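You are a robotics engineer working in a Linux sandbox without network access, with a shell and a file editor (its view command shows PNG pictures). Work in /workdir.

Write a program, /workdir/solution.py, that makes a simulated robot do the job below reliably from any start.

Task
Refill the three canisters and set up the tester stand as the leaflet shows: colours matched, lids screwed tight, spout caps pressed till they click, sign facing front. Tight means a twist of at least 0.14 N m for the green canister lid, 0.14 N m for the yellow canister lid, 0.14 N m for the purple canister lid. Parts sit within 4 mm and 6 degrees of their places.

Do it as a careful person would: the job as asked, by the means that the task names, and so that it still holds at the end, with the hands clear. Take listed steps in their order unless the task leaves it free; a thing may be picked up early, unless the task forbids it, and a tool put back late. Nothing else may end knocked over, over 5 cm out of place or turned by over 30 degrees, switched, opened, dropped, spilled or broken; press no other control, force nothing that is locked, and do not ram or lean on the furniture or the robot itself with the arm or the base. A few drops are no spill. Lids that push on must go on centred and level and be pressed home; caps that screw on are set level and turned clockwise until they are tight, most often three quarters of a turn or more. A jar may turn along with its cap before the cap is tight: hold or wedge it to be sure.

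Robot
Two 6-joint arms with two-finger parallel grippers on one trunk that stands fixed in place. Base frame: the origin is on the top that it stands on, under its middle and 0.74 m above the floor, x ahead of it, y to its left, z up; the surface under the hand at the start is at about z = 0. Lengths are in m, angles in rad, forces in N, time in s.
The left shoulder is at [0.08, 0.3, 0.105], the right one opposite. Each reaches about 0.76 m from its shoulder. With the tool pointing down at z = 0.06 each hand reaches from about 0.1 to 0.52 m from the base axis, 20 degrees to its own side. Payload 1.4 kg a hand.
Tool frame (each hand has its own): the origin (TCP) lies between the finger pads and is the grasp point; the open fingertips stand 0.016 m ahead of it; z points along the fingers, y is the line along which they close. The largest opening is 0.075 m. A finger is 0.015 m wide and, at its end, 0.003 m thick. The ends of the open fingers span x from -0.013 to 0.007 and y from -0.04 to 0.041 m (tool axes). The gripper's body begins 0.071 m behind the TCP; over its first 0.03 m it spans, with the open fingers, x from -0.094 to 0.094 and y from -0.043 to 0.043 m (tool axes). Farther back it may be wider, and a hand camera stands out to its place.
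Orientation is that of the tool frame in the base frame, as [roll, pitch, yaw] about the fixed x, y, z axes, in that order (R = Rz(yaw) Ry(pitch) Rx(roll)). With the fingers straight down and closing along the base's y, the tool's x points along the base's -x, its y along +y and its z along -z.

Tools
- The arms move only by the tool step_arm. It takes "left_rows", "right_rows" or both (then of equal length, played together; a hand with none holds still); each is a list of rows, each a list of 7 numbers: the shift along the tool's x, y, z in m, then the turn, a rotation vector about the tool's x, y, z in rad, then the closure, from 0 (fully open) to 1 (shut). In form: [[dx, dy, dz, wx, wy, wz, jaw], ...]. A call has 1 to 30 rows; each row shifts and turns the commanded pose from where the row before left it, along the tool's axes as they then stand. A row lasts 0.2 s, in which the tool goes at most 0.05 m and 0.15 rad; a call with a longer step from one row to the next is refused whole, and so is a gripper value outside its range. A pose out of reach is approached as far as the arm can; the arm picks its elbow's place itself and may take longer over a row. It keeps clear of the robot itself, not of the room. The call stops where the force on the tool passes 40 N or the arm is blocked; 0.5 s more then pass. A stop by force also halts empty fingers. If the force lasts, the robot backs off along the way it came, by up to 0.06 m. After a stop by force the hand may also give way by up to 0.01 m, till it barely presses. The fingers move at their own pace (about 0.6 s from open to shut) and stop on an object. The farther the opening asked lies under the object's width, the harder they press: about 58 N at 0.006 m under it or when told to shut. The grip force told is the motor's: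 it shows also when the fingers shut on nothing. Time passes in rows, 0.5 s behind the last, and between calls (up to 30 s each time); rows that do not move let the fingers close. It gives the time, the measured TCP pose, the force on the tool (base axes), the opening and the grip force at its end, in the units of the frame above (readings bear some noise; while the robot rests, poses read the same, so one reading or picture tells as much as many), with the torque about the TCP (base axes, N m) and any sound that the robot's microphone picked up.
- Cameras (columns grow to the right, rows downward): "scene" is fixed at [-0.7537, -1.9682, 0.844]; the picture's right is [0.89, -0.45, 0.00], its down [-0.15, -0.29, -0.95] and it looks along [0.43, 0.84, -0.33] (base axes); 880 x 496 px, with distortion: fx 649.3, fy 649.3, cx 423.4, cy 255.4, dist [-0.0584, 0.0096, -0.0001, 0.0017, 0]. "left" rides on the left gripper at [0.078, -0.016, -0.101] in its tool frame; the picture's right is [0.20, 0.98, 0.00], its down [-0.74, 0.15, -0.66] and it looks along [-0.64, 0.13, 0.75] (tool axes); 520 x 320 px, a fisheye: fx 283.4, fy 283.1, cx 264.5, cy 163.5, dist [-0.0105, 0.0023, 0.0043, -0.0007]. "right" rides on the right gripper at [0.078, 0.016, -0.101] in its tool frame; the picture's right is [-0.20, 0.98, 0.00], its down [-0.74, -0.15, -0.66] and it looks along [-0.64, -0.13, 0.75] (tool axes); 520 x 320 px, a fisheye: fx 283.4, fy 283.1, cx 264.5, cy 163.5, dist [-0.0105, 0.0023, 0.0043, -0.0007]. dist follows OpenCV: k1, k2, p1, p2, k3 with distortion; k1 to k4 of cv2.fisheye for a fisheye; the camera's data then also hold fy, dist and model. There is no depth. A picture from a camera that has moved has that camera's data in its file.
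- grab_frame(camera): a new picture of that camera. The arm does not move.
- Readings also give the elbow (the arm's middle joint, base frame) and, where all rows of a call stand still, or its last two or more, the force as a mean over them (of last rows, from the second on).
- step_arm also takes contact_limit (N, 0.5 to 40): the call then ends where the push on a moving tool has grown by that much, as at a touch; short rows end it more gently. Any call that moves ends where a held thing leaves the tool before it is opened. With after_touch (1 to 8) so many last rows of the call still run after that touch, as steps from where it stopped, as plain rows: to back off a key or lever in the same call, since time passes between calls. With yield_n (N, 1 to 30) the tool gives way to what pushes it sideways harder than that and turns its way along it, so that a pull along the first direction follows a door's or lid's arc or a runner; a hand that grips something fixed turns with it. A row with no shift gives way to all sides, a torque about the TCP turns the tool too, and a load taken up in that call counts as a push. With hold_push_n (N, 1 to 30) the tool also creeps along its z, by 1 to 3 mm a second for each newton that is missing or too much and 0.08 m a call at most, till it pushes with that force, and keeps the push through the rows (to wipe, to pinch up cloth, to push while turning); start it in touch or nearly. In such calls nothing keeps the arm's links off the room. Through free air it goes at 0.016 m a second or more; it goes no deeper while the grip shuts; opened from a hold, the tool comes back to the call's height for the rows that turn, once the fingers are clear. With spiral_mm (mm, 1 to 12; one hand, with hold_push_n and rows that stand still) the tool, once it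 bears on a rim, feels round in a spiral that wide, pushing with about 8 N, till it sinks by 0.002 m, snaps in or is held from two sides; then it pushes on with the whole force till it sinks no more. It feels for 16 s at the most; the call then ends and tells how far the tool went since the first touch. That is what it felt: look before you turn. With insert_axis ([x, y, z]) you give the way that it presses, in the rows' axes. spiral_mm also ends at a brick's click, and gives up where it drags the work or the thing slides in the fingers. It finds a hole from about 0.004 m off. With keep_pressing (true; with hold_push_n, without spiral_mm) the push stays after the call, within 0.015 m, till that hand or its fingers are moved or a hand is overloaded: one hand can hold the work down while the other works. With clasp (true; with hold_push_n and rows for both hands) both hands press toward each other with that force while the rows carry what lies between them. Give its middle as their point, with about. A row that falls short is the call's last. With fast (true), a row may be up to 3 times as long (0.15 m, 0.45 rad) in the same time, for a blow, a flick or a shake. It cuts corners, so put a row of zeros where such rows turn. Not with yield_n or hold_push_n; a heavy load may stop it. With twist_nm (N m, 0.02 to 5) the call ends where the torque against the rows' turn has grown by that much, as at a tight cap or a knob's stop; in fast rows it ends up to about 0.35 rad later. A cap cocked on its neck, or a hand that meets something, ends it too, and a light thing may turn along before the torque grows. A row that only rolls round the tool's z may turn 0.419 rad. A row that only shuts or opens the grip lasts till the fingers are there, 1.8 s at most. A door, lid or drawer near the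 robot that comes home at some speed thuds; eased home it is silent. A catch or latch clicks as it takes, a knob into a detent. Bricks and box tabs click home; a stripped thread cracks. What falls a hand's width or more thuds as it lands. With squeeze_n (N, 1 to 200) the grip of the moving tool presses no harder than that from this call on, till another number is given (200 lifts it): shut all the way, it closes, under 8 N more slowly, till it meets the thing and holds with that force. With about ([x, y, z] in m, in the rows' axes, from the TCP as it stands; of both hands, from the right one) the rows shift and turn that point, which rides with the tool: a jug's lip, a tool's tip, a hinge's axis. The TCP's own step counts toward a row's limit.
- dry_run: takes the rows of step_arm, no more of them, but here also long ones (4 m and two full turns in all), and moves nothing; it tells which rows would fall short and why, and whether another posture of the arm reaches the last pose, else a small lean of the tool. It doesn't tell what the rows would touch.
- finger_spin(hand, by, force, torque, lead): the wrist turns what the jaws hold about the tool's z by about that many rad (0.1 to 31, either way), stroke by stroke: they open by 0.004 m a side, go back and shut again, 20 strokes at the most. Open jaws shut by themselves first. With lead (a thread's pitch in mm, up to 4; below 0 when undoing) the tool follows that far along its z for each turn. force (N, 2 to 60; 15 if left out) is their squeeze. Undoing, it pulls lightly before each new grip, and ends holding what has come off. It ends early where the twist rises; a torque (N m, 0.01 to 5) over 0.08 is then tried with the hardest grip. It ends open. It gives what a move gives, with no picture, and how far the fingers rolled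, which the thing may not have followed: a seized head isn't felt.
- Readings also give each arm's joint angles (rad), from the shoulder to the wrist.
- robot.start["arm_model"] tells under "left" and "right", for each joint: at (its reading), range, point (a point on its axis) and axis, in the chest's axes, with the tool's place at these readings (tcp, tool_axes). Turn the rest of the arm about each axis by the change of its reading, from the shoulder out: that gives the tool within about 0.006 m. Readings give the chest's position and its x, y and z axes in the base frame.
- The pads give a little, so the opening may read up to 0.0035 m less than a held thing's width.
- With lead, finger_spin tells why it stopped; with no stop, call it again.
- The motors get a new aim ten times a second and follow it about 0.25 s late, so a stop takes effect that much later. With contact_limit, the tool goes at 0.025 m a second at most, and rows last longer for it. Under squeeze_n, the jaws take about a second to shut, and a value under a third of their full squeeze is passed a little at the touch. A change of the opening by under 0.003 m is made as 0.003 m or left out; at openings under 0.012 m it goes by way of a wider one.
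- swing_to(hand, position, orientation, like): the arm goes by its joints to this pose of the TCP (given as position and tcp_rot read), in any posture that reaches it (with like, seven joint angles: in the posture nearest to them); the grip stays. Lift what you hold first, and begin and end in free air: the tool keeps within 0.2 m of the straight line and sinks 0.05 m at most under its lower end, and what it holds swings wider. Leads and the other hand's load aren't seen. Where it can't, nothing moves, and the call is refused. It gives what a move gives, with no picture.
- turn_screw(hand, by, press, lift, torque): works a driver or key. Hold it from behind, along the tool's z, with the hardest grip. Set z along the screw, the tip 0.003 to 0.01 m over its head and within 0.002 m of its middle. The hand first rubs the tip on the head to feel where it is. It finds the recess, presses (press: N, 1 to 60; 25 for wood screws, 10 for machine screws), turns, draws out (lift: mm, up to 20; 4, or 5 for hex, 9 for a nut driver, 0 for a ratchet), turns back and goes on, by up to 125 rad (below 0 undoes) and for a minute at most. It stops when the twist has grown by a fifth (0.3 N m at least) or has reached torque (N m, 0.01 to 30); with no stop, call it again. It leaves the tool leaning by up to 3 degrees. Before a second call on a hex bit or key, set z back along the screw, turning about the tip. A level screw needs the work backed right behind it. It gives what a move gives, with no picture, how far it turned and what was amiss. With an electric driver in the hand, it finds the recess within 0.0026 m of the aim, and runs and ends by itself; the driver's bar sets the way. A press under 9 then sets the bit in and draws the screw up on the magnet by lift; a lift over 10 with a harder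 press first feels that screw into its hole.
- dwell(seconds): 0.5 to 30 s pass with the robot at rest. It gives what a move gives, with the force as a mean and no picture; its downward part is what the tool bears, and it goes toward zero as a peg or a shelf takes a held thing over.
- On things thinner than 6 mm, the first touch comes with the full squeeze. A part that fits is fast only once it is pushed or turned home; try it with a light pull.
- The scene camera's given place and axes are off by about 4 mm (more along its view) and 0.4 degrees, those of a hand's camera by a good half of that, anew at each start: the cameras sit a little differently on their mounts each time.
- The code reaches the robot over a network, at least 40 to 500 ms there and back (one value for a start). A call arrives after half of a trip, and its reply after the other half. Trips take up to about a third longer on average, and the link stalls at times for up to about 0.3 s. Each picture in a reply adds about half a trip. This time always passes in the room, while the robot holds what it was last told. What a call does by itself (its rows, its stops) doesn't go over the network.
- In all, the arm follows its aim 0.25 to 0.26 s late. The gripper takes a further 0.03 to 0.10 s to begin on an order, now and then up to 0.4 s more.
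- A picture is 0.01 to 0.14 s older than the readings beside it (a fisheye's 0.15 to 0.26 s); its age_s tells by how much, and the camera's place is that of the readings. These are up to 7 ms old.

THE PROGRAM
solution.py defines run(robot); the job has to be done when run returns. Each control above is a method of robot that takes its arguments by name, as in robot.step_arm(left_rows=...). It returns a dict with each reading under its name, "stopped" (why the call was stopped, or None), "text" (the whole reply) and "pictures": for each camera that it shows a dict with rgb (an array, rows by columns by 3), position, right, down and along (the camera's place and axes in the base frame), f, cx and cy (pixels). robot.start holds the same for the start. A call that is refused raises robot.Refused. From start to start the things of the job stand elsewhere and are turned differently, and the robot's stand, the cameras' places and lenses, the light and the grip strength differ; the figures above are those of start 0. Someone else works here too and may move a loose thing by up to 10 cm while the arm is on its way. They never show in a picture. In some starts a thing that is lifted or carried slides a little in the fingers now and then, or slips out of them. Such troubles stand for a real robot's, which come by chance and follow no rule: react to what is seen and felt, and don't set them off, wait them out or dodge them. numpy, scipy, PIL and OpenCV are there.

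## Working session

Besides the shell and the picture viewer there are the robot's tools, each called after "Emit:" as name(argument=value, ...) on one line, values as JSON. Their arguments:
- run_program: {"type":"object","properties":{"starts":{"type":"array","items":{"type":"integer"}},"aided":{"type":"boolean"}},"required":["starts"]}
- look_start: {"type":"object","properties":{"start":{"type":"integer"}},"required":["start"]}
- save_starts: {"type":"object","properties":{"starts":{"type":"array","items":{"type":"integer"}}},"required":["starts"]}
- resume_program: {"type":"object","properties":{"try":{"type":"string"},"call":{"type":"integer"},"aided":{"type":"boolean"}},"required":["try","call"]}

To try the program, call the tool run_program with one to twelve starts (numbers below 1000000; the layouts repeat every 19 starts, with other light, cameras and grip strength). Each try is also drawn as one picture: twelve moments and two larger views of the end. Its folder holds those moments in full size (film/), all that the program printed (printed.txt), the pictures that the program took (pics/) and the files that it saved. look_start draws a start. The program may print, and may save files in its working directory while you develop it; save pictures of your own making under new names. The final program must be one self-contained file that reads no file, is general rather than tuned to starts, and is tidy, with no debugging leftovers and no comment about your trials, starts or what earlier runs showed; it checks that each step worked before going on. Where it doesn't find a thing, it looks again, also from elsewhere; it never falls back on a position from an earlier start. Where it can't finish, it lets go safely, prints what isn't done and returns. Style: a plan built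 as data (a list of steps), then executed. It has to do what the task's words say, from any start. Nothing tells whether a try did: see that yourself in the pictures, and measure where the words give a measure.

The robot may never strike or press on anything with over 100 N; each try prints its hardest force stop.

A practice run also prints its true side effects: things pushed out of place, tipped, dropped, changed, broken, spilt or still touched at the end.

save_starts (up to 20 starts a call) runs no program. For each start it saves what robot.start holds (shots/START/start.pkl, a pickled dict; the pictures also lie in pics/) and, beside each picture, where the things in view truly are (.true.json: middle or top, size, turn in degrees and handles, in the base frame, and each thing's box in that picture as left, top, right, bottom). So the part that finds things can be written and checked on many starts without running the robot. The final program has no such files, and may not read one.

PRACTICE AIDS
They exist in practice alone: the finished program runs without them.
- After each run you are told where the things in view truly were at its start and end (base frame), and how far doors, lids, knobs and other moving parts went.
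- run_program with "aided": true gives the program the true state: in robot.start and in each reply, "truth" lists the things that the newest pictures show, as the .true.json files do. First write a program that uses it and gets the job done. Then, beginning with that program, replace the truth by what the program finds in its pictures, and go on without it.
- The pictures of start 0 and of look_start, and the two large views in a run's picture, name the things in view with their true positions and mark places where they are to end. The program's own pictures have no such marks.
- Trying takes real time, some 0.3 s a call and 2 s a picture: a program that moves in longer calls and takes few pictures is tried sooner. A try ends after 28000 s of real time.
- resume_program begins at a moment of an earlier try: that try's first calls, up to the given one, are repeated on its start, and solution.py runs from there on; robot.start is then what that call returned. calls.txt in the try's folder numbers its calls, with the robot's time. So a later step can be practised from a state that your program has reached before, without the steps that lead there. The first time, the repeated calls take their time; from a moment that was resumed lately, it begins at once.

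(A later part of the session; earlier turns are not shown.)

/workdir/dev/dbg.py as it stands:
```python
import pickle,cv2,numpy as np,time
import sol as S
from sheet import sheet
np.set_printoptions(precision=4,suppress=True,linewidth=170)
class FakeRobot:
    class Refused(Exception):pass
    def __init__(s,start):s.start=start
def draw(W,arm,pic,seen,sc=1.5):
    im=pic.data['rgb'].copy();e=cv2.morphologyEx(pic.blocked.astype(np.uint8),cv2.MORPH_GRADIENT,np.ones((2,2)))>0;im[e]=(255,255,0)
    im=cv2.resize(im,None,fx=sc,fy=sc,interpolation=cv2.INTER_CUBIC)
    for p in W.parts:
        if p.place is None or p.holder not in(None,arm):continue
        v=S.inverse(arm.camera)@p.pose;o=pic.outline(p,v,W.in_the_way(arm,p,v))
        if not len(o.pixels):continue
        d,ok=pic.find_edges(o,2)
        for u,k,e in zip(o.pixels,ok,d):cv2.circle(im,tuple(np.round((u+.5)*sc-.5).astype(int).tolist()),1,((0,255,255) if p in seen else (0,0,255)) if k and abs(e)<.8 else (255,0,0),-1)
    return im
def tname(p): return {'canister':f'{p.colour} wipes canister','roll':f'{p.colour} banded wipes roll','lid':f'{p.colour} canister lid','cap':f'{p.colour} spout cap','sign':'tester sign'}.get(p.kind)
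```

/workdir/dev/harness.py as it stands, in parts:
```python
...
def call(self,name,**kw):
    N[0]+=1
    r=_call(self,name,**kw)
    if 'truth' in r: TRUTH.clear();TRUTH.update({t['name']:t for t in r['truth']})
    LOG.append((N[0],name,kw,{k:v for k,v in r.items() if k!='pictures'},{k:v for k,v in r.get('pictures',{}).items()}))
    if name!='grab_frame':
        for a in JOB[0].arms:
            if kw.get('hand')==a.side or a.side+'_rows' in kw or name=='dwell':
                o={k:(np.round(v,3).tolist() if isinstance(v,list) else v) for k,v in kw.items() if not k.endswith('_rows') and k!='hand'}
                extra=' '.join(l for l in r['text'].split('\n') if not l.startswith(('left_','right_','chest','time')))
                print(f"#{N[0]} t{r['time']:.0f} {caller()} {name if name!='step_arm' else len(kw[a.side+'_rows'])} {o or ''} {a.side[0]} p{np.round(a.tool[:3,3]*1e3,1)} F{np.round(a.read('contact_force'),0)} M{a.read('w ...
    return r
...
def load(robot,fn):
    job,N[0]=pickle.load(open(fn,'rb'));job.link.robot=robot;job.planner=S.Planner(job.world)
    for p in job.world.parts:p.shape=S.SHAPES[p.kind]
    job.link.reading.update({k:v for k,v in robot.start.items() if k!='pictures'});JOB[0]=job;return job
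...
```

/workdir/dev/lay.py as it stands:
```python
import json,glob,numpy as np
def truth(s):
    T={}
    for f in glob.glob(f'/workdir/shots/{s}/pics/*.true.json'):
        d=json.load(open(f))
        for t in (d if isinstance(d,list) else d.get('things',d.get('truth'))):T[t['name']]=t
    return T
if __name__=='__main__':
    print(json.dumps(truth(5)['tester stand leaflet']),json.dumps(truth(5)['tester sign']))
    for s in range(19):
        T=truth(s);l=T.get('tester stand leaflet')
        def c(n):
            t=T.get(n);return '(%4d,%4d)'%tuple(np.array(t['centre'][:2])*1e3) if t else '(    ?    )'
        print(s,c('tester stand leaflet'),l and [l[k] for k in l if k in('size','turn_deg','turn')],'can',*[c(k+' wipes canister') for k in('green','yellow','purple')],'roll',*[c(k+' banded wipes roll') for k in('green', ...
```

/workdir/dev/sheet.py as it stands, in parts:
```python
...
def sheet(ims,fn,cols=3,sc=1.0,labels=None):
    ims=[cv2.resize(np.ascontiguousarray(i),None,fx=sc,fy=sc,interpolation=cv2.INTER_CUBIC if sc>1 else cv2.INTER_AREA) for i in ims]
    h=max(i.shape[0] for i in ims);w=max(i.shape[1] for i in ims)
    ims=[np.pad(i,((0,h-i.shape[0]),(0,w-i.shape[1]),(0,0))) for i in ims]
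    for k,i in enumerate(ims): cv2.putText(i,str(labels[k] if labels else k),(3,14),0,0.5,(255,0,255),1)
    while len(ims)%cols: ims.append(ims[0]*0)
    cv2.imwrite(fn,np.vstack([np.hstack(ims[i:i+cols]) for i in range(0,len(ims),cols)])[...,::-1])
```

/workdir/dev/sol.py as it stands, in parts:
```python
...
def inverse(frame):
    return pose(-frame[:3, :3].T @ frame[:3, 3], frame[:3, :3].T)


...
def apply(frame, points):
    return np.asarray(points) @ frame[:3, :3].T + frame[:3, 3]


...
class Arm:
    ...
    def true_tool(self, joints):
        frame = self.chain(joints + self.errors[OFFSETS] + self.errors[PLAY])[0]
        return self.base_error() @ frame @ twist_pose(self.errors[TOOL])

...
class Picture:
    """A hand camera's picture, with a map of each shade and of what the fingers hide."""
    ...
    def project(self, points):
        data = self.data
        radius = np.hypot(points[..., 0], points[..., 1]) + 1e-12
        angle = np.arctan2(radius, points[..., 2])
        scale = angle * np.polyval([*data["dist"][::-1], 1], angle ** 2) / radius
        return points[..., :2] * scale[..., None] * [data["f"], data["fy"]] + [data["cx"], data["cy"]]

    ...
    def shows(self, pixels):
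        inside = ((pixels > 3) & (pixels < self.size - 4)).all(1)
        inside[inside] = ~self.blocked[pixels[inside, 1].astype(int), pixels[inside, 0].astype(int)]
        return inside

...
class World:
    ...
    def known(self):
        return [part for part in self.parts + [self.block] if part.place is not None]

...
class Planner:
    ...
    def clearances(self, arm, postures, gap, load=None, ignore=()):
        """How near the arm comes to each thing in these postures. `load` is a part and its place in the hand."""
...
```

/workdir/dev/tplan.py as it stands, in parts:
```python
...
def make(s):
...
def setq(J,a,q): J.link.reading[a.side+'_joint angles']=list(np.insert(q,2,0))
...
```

```bash
cd /workdir; cat runs/008_start5/trace.txt | cut -c1-260
```

```text
== survey () after call 0
#1 t2 survey/travel 4 l p[384.7 295.2 198.1] F[ 4. -1. 3.] M[0.04, 0.05, 0.01] g74.9/0.0 left joints allow a turn about the tool's z of: [2.094, -2.094]
#2 t3 survey/travel 4 r p[ 382.5 -296.1 198.6] F[ 0. -0. 0.] M[0.02, -0.05, 0.02] g74.9/0.1 right joints allow a turn about the tool's z of: [2.094, -2.094]
#3 t6 survey/view_from/go/travel 8 l p[286.6 297.7 244.7] F[ 1. -1. -0.] M[-0.02, 0.01, 0.03] g74.9/0.0 left joints allow a turn about the tool's z of: [2.269, -2.269]
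#4 look l d3.5/2.17 [glid gcan yrol ycan]
#5 t12 survey/view_from/go/travel 16 l p[413. 168.3 280. ] F[-3. -0. -0.] M[0.08, 0.03, 0.03] g74.9/0.1 left joints allow a turn about the tool's z of: [1.745, 0.0]
#6 look l d10.1/1.38 [gcan yrol grol sta ycap]
#7 t16 survey/view_from/go/park/travel 9 r p[ 317.4 -324.1 401.2] F[-0. 2. -1.] M[0.0, -0.01, -0.01] g74.9/0.0 right joints allow a turn about the tool's z of: [2.094, -2.094]
#8 t18 survey/view_from/go/travel 8 l p[290.5  4. 286.2] F[-1. 1. -0.] M[0.0, -0.02, 0.0] g74.9/0.1 left joints allow a turn about the tool's z of: [1.571, 0.0]
#9 look l d5.1/0.62 [ sta grol ycap gcap]
#10 t23 survey/view_from/go/travel 16 l p[245.7 179.9 236.5] F[ 1. -1. 2.] M[-0.02, 0.02, -0.01] g74.9/0.1 left joints allow a turn about the tool's z of: [2.269, -2.269]
#11 look l d1.3/0.30 [ sta gcan ycan grol yrol gcap ycap pcan]
#12 t28 survey/view_from/go/travel 17 l p[428. 392.4 278.3] F[-4. 0. -4.] M[-0.08, 0.0, -0.02] g74.9/0.1 left joints allow a turn about the tool's z of: [0.0, -1.745]
#13 look l d1.0/0.35 [glid gcan ycan]
#14 t34 survey/view_from/go/travel 18 l p[240.4 426.5 238.1] F[1. 0. 1.] M[0.08, 0.0, 0.0] g74.9/0.0 left joints allow a turn about the tool's z of: [2.269, -2.269]
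#15 look l d1.2/0.07 [glid gcan ycan pcan]
#16 t37 survey/park/travel 8 l p[313.7 335.1 382.5] F[1. 1. 1.] M[0.02, 0.07, -0.01] g74.9/0.0 left joints allow a turn about the tool's z of: [2.094, -2.094]
#17 t39 survey/view_from/go/travel 6 r p[ 288.5 -300.2 249.1] F[ 0. -1. 2.] M[-0.02, -0.07, 0.01] g74.9/0.1 right joints allow a turn about the tool's z of: [2.269, -2.269]
#18 look r d7.6/2.82 [yrol prol]
#19 t44 survey/view_from/go/travel 16 r p[ 406. -159.7 292. ] F[-4. 2. -4.] M[-0.05, -0.02, -0.01] g74.9/0.1 right joints allow a turn about the tool's z of: [0.0, -1.571]
#20 look r d4.9/1.06 [ sta grol yrol prol gcap ylid pcap]
#21 t48 survey/view_from/go/travel 8 r p[290.  -1. 292.2] F[-3. -1. -3.] M[0.01, 0.01, 0.0] g74.9/0.1 right joints allow a turn about the tool's z of: [0.0, -1.571]
#22 look r d1.9/0.57 [ sta ylid pcan yrol gcap ycap]
#23 t53 survey/view_from/go/travel 16 r p[ 246. -168.  249.4] F[-1. -1. -1.] M[0.03, -0.04, -0.04] g74.9/0.0 right joints allow a turn about the tool's z of: [2.269, -2.269]
#24 look r d2.8/0.27 [ sta ylid pcan yrol prol gcap]
#25 t58 survey/view_from/go/travel 17 r p[ 418.7 -387.3 291.9] F[-4. 0. -3.] M[0.07, 0.02, 0.02] g74.9/0.0 right joints allow a turn about the tool's z of: [1.92, 0.0]
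#26 look r d4.4/0.26 [prol]
#27 t62 survey/view_from/go/travel 8 r p[ 309.1 -581.6 292.8] F[-3. 0. -3.] M[0.04, 0.06, 0.03] g74.9/0.0 right joints allow a turn about the tool's z of: [1.571, 0.0]
#28 look r d0.4/0.08 []
#29 t67 survey/view_from/go/travel 16 r p[ 245.5 -427.9 247.1] F[ 2. -0. 2.] M[-0.08, 0.0, 0.06] g74.9/0.0 right joints allow a turn about the tool's z of: [2.269, -2.269]
#30 look r d0.2/0.03 [prol]
#31 t70 survey/park/travel 8 r p[ 310.5 -319.2 399.7] F[ 0. -1. -2.] M[-0.03, 0.01, 0.04] g74.9/0.1 right joints allow a turn about the tool's z of: [2.094, -2.094]
#32 t72 survey/find/view_from/go/travel 6 l p[282.3 304.1 242.8] F[1. 2. 1.] M[-0.04, -0.08, 0.01] g74.9/0.1 left joints allow a turn about the tool's z of: [2.269, -2.269]
#33 look l d0.6/0.16 [ sta glid gcan ycan pcan yrol]
#34 t77 survey/find/view_from/go/travel 16 l p[404.2 166.8 283. ] F[-2. 1. -1.] M[0.02, 0.02, -0.03] g74.9/0.1 left joints allow a turn about the tool's z of: [1.745, 0.0]
#35 look l d1.0/0.22 [ sta gcan pcan grol yrol ycap]
#36 t80 survey/find/view_from/go/travel 8 l p[288.1  6.8 280.4] F[0. 1. 0.] M[0.02, 0.01, -0.04] g74.9/0.0 left joints allow a turn about the tool's z of: [1.745, 0.0]
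#37 look l d1.5/0.29 [ sta grol prol gcap ycap]
#38 t86 survey/find/view_from/go/travel 16 l p[246.5 177.2 237.1] F[1. 0. 2.] M[-0.06, 0.01, 0.0] g74.9/0.0 left joints allow a turn about the tool's z of: [2.269, -2.269]
#39 look l d0.7/0.27 [ sta gcan ycan pcan grol yrol gcap ycap]
#40 t91 survey/find/view_from/go/travel 17 l p[427.9 389.9 280. ] F[-3. 1. -3.] M[-0.03, -0.04, 0.02] g74.9/0.0 left joints allow a turn about the tool's z of: [0.0, -1.571]
#41 look l d1.0/0.28 [glid gcan ycan]
#42 t96 survey/find/view_from/go/travel 18 l p[241.9 426.4 237.5] F[1. 2. 2.] M[0.02, 0.0, -0.05] g74.9/0.0 left joints allow a turn about the tool's z of: [2.269, -2.269]
#43 look l d0.7/0.15 [glid gcan ycan pcan]
#44 t103 survey/find/view_from/go/travel 26 l p[136.6 -61.5 281.1] F[-1. 2. -1.] M[0.06, -0.05, -0.01] g74.9/0.1 left joints allow a turn about the tool's z of: [1.571, 0.0]
#45 look l d1.4/0.16 [ sta grol prol ycap pcap]
#46 t109 survey/find/view_from/go/travel 19 l p[431.2 308.8 285.8] F[1. 0. 1.] M[-0.05, 0.04, -0.02] g74.9/0.0 left joints allow a turn about the tool's z of: [1.571, 0.0]
#47 look l d0.3/0.08 [ sta gcan ycan pcan yrol plid]
#48 t114 survey/find/view_from/go/travel 17 l p[281.5 302.9 236.2] F[ 1. 1. -0.] M[-0.03, -0.04, 0.06] g74.9/0.1 left joints allow a turn about the tool's z of: [2.269, -2.269]
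#49 look l d0.4/0.16 [ sta glid plid gcan ycan pcan yrol]
#50 t119 survey/find/view_from/go/travel 16 l p[403.7 169.5 284.6] F[-4. 0. -3.] M[0.05, 0.0, 0.02] g74.9/0.1 left joints allow a turn about the tool's z of: [1.571, 0.0]
#51 look l d0.8/0.15 [ sta gcan pcan grol yrol ycap]
#52 t122 survey/find/view_from/go/travel 8 l p[289.9  7.6 284.3] F[-1. 1. -0.] M[0.04, 0.01, 0.03] g74.9/0.2 left joints allow a turn about the tool's z of: [1.745, 0.0]
#53 look l d0.4/0.09 [ sta grol prol gcap ycap]
#54 t128 survey/find/view_from/go/travel 16 l p[246.1 177.3 236.9] F[ 1. -1. 3.] M[-0.06, 0.03, 0.0] g74.9/0.0 left joints allow a turn about the tool's z of: [2.269, -2.269]
#55 look l d0.3/0.12 [ sta gcan ycan pcan grol yrol gcap ycap]
#56 t133 survey/find/view_from/go/travel 17 l p[427.7 389.9 275.8] F[-3. 0. -3.] M[-0.08, 0.04, 0.01] g74.9/0.1 left joints allow a turn about the tool's z of: [0.0, -1.745]
#57 look l d0.4/0.11 [glid gcan ycan]
#58 t138 survey/find/view_from/go/travel 18 l p[240.8 427.5 237.6] F[-0. 0. 1.] M[0.07, -0.02, -0.03] g74.9/0.0 left joints allow a turn about the tool's z of: [2.269, -2.269]
#59 look l d0.5/0.19 [glid gcan ycan pcan]
#60 t145 survey/find/view_from/go/travel 26 l p[138.7 -61.6 279.4] F[0. 0. 0.] M[0.02, -0.08, -0.01] g74.9/0.1 left joints allow a turn about the tool's z of: [1.571, 0.0]
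#61 look l d1.2/0.24 [ sta grol prol ycap pcap]
#62 t151 survey/find/view_from/go/travel 19 l p[433.9 307.6 281.4] F[ 0. -0. 0.] M[0.01, 0.02, 0.02] g74.9/0.2 left joints allow a turn about the tool's z of: [1.92, 0.0]
#63 look l d1.3/0.27 [ sta plid gcan ycan pcan yrol]
#64 t159 survey/find/view_from/go/travel 30 l p[371. 253.8 208.8] F[1. 1. 0.] M[-0.05, 0.07, 0.05] g74.9/0.0 left joints allow a turn about the tool's z of: [2.269, -1.92]
#65 t166 survey/find/view_from/go/travel 30 l p[418.3 190.6 266.8] F[1. 0. 1.] M[-0.06, 0.02, 0.02] g74.9/0.1 left joints allow a turn about the tool's z of: [0.349, -3.84]
#66 t167 survey/find/view_from/go/travel 4 l p[420.4 168.9 276.1] F[0. 0. 0.] M[-0.08, 0.01, -0.03] g74.9/0.0 left joints allow a turn about the tool's z of: [0.0, -1.745]
#67 look l d2.7/0.23 [ sta glid plid gcan ycan pcan yrol]
#68 t170 survey/find/view_from/go/travel 6 r p[ 283. -298.1 252.9] F[-1. -1. -1.] M[-0.07, -0.05, -0.01] g74.9/0.1 right joints allow a turn about the tool's z of: [2.269, -2.269]
#69 look r d0.4/0.20 [yrol prol]
#70 t178 rvey/find/view_from/go/park/travel 29 l p[312.2 329.7 388.8] F[ 1. -1. 3.] M[0.04, 0.11, -0.02] g74.9/0.1 left joints allow a turn about the tool's z of: [2.094, -2.094]
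#71 t182 survey/find/view_from/go/travel 16 r p[ 410.8 -165.9 289.9] F[-4. 0. -2.] M[-0.11, 0.0, 0.0] g74.9/0.1 right joints allow a turn about the tool's z of: [0.0, -1.571]
#72 look r d0.9/0.15 [ sta ylid grol yrol prol gcap pcap]
#73 t186 survey/find/view_from/go/travel 8 r p[288.2  2.8 291.7] F[ 1. -0. 0.] M[-0.02, 0.04, 0.04] g74.9/0.1 right joints allow a turn about the tool's z of: [0.0, -1.571]
#74 look r d0.6/0.17 [ sta ylid pcan gcap ycap rsig]
== place ('canister', 'green') after call 74
#75 t191 place/take/go/park/travel 18 r p[ 310.6 -322.4 398.7] F[ 0. 2. -1.] M[0.02, 0.07, 0.01] g74.9/0.0 right joints allow a turn about the tool's z of: [2.094, -2.094]
#76 t195 place/take/go/travel 12 l p[407.9 339.3 147.8] F[-4. -0. -1.] M[-0.02, 0.0, 0.05] g74.9/0.1 left joints allow a turn about the tool's z of: [1.222, -2.967]
#77 look l d1.1/0.21 [ sta gcan ycan pcan yrol gcap ycap] true[0.415, 0.334, 0.05] tilt0
#78 t197 place/take/move 2 l p[404.3 338.7 85.4] F[0. 0. 2.] M[0.0, 0.07, 0.01] g74.9/0.1 left joints allow a turn about the tool's z of: [1.222, -2.967]
#79 t198 place/take/steer/move 1 l p[404.1 339.8 78.8] F[ 1. -1. 2.] M[0.02, 0.04, 0.02] g74.9/0.1 left joints allow a turn about the tool's z of: [1.222, -2.967]
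#80 t199 place/take/steer/move 1 l p[403.9 339.5 78.8] F[ 0. 0. -0.] M[0.03, 0.03, 0.01] g74.9/0.0 left joints allow a turn about the tool's z of: [1.222, -2.967]
#81 t200 place/take/steer/move 1 l p[405.1 339.4 79.4] F[1. 0. 0.] M[0.07, 0.04, -0.03] g74.9/0.0 left joints allow a turn about the tool's z of: [1.222, -2.967]
#82 look l d0.5/0.18 [ sta yrol gcap] true[0.415, 0.334, 0.05] tilt0
", line 6, in run
    for c in S.COLOURS: step(job,'place','canister',c)
                        ~~~~^^^^^^^^^^^^^^^^^^^^^^^^^^
  File "/workdir/dev/harness.py", line 48, in step
    getattr(job,name)(*args)
    ~~~~~~~~~~~~~~~~~^^^^^^^
  File "/workdir/dev/sol.py", line 1089, in place
    self.take(part, reach)
    ~~~~~~~~~^^^^^^^^^^^^^
  File "/workdir/dev/sol.py", line 1031, in take
    raise Trouble(f"the {part.name} is not where it was")
sol.Trouble: the green canister is not where it was
```

```bash
cd /workdir/dev; sed -i "s/('left_','right_','chest','time')/('left_','right_','chest','time','left joints','right joints')/" harness.py
cat > ov.py <<'E'
import sys,glob,cv2
from sheet import sheet
d=glob.glob(f'/workdir/runs/{sys.argv[1]}*')[0];ns=sys.argv[2:]
sheet([cv2.imread(f'{d}/ov/{int(n):04d}.jpg')[...,::-1].copy() for n in ns],'/workdir/pics/a.png',2 if len(ns)<=6 else 3,1 if len(ns)<=6 else .8,ns)
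E
cat sheet.py; python3 ov.py 008 4 6 9 13 77 82
```

```text
import sys,pickle,cv2,numpy as np
def sheet(ims,fn,cols=3,sc=1.0,labels=None):
    ims=[cv2.resize(np.ascontiguousarray(i),None,fx=sc,fy=sc,interpolation=cv2.INTER_CUBIC if sc>1 else cv2.INTER_AREA) for i in ims]
    h=max(i.shape[0] for i in ims);w=max(i.shape[1] for i in ims)
    ims=[np.pad(i,((0,h-i.shape[0]),(0,w-i.shape[1]),(0,0))) for i in ims]
    for k,i in enumerate(ims): cv2.putText(i,str(labels[k] if labels else k),(3,14),0,0.5,(255,0,255),1)
    while len(ims)%cols: ims.append(ims[0]*0)
    cv2.imwrite(fn,np.vstack([np.hstack(ims[i:i+cols]) for i in range(0,len(ims),cols)])[...,::-1])
```

View /workdir/pics/a.png

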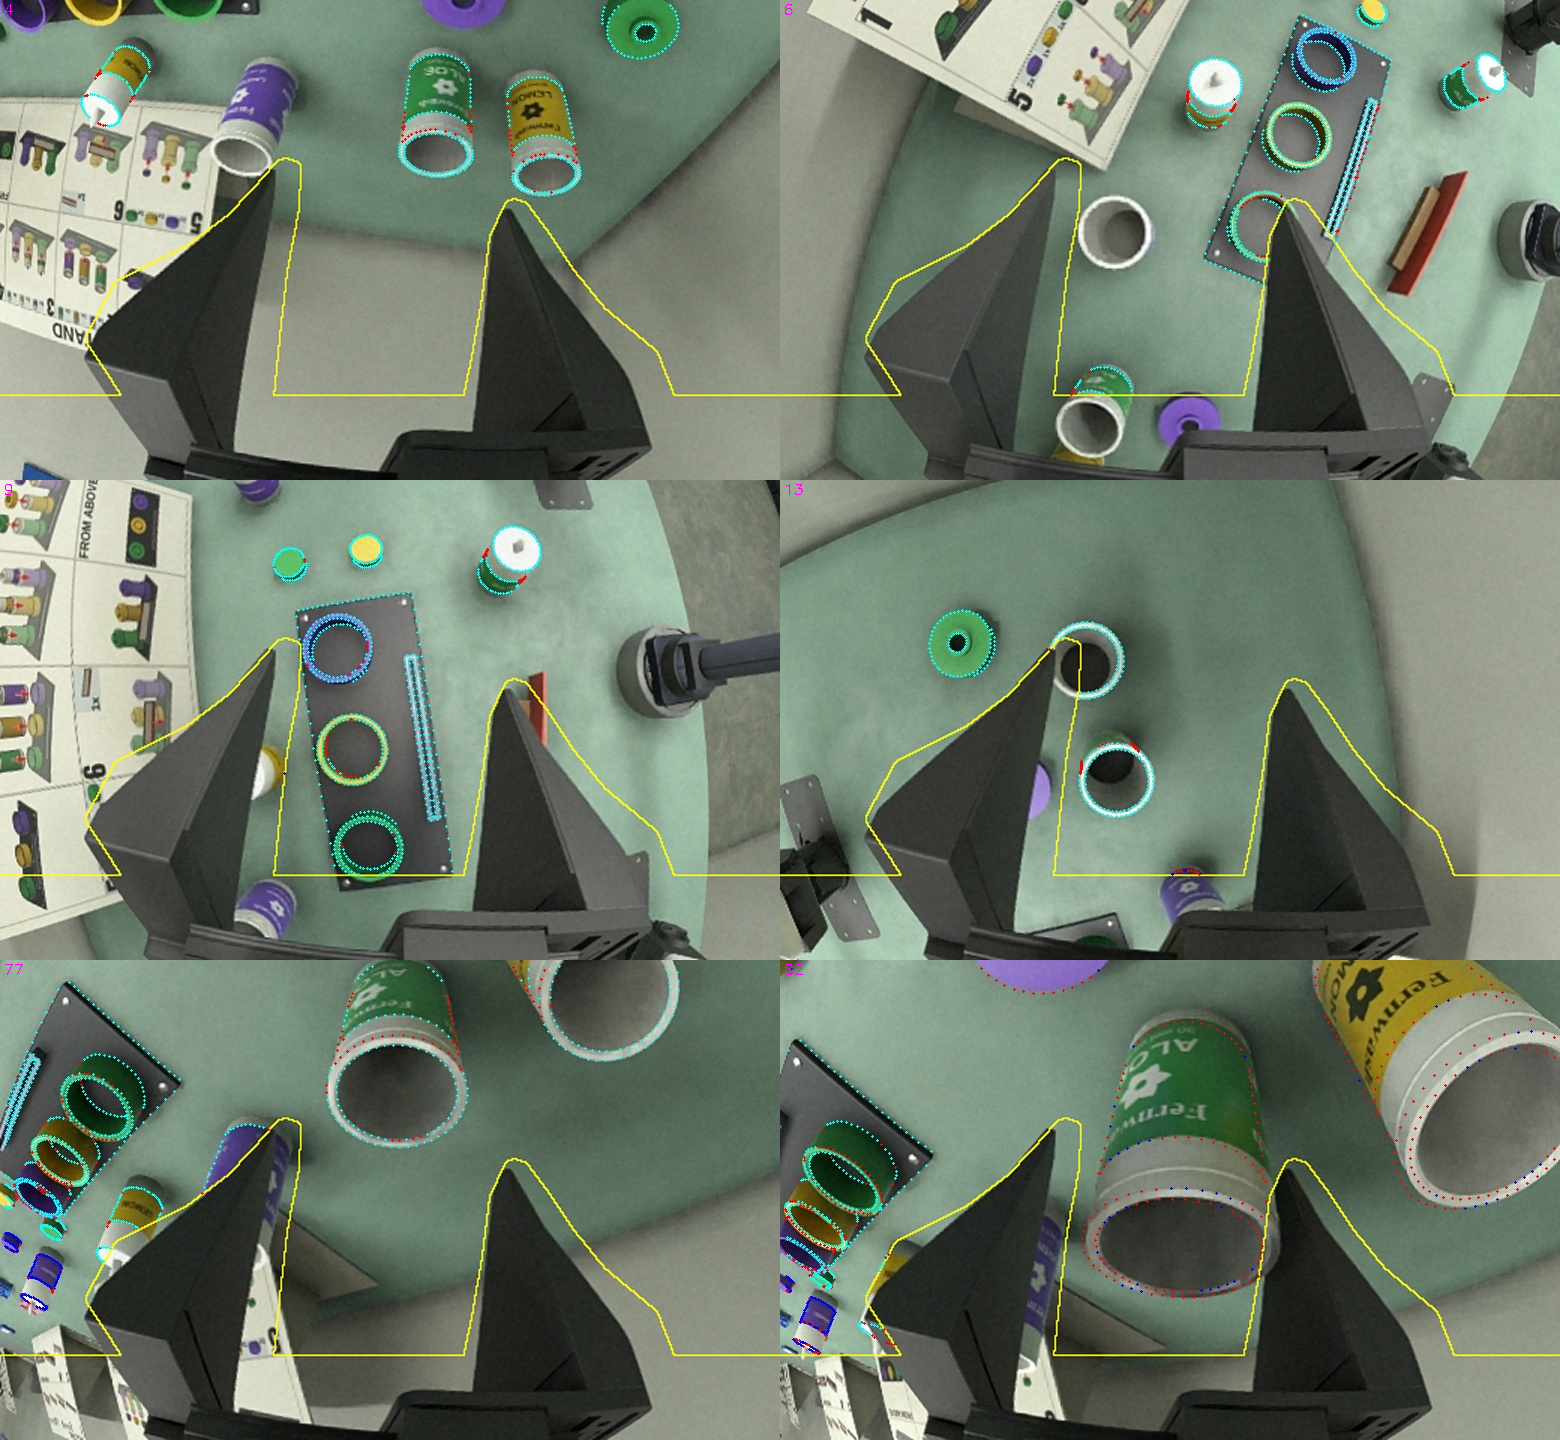

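```bash
cd /workdir/dev; cat > views.py <<'E'
from tplan import *
import itertools
J=make(5);a=J.arms[0];st=pickle.load(open('../shots/5/start.pkl','rb'))
for p in J.world.known():p.place=None
J.world.votes[:]=1;J.world.votes[S.GRID[...,0]>.47]=-1
setq(J,J.arms[1],S.TUCKED+[-.1,0,0,0,0,0])
res=[]
G=S.GRID[::2,::2];r=np.hypot(G[...,0]-.06,G[...,1]-.3);reg=(G[...,0]>.07)&(G[...,0]<.56)&(G[...,1]>-.02)&(r>.09)&(r<.58);P=G[reg]
for gap in(0.0,.075):
  J.link.reading['left_finger_gap']=gap;pic=S.Picture(st['pictures']['left'],a);print(gap,pic.blocked.mean())
J.link.reading['left_finger_gap']=0;pic=S.Picture(st['pictures']['left'],a)
C=[]
for base in ([0.1,1.35,1.35,.93,1.9],[0.1,1.35,1.35,2.2,-1.9],[-.3,1.6,1.4,1.57,0],[-.1,1.7,1.45,1.57,0],[-.1,1.55,1.45,1.57,0],[-.2,1.6,1.45,1.1,1.5],[-.2,1.6,1.45,2.05,-1.5],[-.25,1.55,1.45,1.57,1.9],[-.25,1.55,1.45,1.57,-1.9],[-.3,1.45,1.4,1.2,1.9],[-.3,1.45,1.4,1.95,-1.9]):
  for q0 in np.arange(-1.2,1.21,.3):
    q=np.r_[q0,base];cam=a.true_tool(q)@a.mount;ok=np.ones(len(P),bool)
    if J.planner.clearances(a,[q],0).min()<.02 or a.true_tool(q)[2,3]<.18:continue
    for d in([.035,0,0],[-.035,0,0],[0,.035,0],[0,-.035,0],[0,0,.05]):ok&=pic.shows(pic.project(S.apply(S.inverse(cam),P+d)))
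    dist=np.linalg.norm(P-cam[:3,3],axis=1);ok&=(dist<.55)&(cam[2,3]/dist>.5)
    C.append((q,ok,cam[:3,3],a.true_tool(q)[:3,3]))
w=np.ones(len(P))
for i in range(9):
    q,ok,c,t=max(C,key=lambda c:w[c[1]].sum());print(q,'cam',c.round(2),'tool',t.round(2),round(w[ok].sum()/len(P),2),end=' ');w[ok]*=.3;print('unseen',(w==1).mean().round(2),'once',(w>.2).mean().round(2))
E
python3 views.py
```

```text
0.0 0.2774579326923077
0.075 0.32146634615384617
[-0.9  -0.3   1.45  1.4   1.2   1.9 ] cam [0.31 0.41 0.46] tool [0.31 0.45 0.34] 0.39 unseen 0.61 once 1.0
[-0.6  -0.1   1.55  1.45  1.57  0.  ] cam [0.19 0.37 0.29] tool [0.26 0.44 0.21] 0.29 unseen 0.36 once 0.87
[ 0.   -0.3   1.45  1.4   1.2   1.9 ] cam [0.3  0.17 0.46] tool [0.33 0.2  0.34] 0.24 unseen 0.15 once 0.75
[-0.3   0.1   1.35  1.35  2.2  -1.9 ] cam [0.33 0.53 0.41] tool [0.36 0.53 0.29] 0.15 unseen 0.06 once 0.58
[ 0.9  -0.3   1.45  1.4   1.95 -1.9 ] cam [0.3  0.22 0.45] tool [0.31 0.15 0.34] 0.1 unseen 0.03 once 0.37
[-0.9  -0.1   1.55  1.45  1.57  0.  ] cam [0.16 0.4  0.29] tool [0.21 0.49 0.21] 0.08 unseen 0.01 once 0.25
[ 0.3  -0.3   1.45  1.4   1.2   1.9 ] cam [0.25 0.11 0.46] tool [0.29 0.12 0.34] 0.05 unseen 0.0 once 0.17
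[-1.2  -0.25  1.55  1.45  1.57 -1.9 ] cam [0.04 0.58 0.36] tool [0.12 0.58 0.27] 0.04 unseen 0.0 once 0.06
[ 0.   -0.1   1.55  1.45  1.57  0.  ] cam [0.21 0.28 0.29] tool [0.3  0.3  0.21] 0.03 unseen 0.0 once 0.03
```

```bash
cd /workdir; df -h . | tail -1; ls runs/008_start5/pics | head -4; du -sh runs/008_start5/*; head -5 runs/008_start5/calls.txt | cut -c1-200
```

```text
/dev/vda        252G  1.6G   80G   2% /
000_left.json
000_left.png
000_right.json
000_right.png
4.0K	runs/008_start5/calls.txt
296K	runs/008_start5/ck0000.pkl
300K	runs/008_start5/ck0074.pkl
2.9M	runs/008_start5/film
1.4M	runs/008_start5/film.png
17M	runs/008_start5/log.pkl
3.8M	runs/008_start5/ov
9.4M	runs/008_start5/pics
4.0K	runs/008_start5/printed.txt
56K	runs/008_start5/sol_used.py
4.0K	runs/008_start5/solution.py
12K	runs/008_start5/trace.txt
1 1.6 s step_arm
2 3.3 s step_arm
3 5.9 s step_arm
4 6.3 s grab_frame
5 11.7 s step_arm
```

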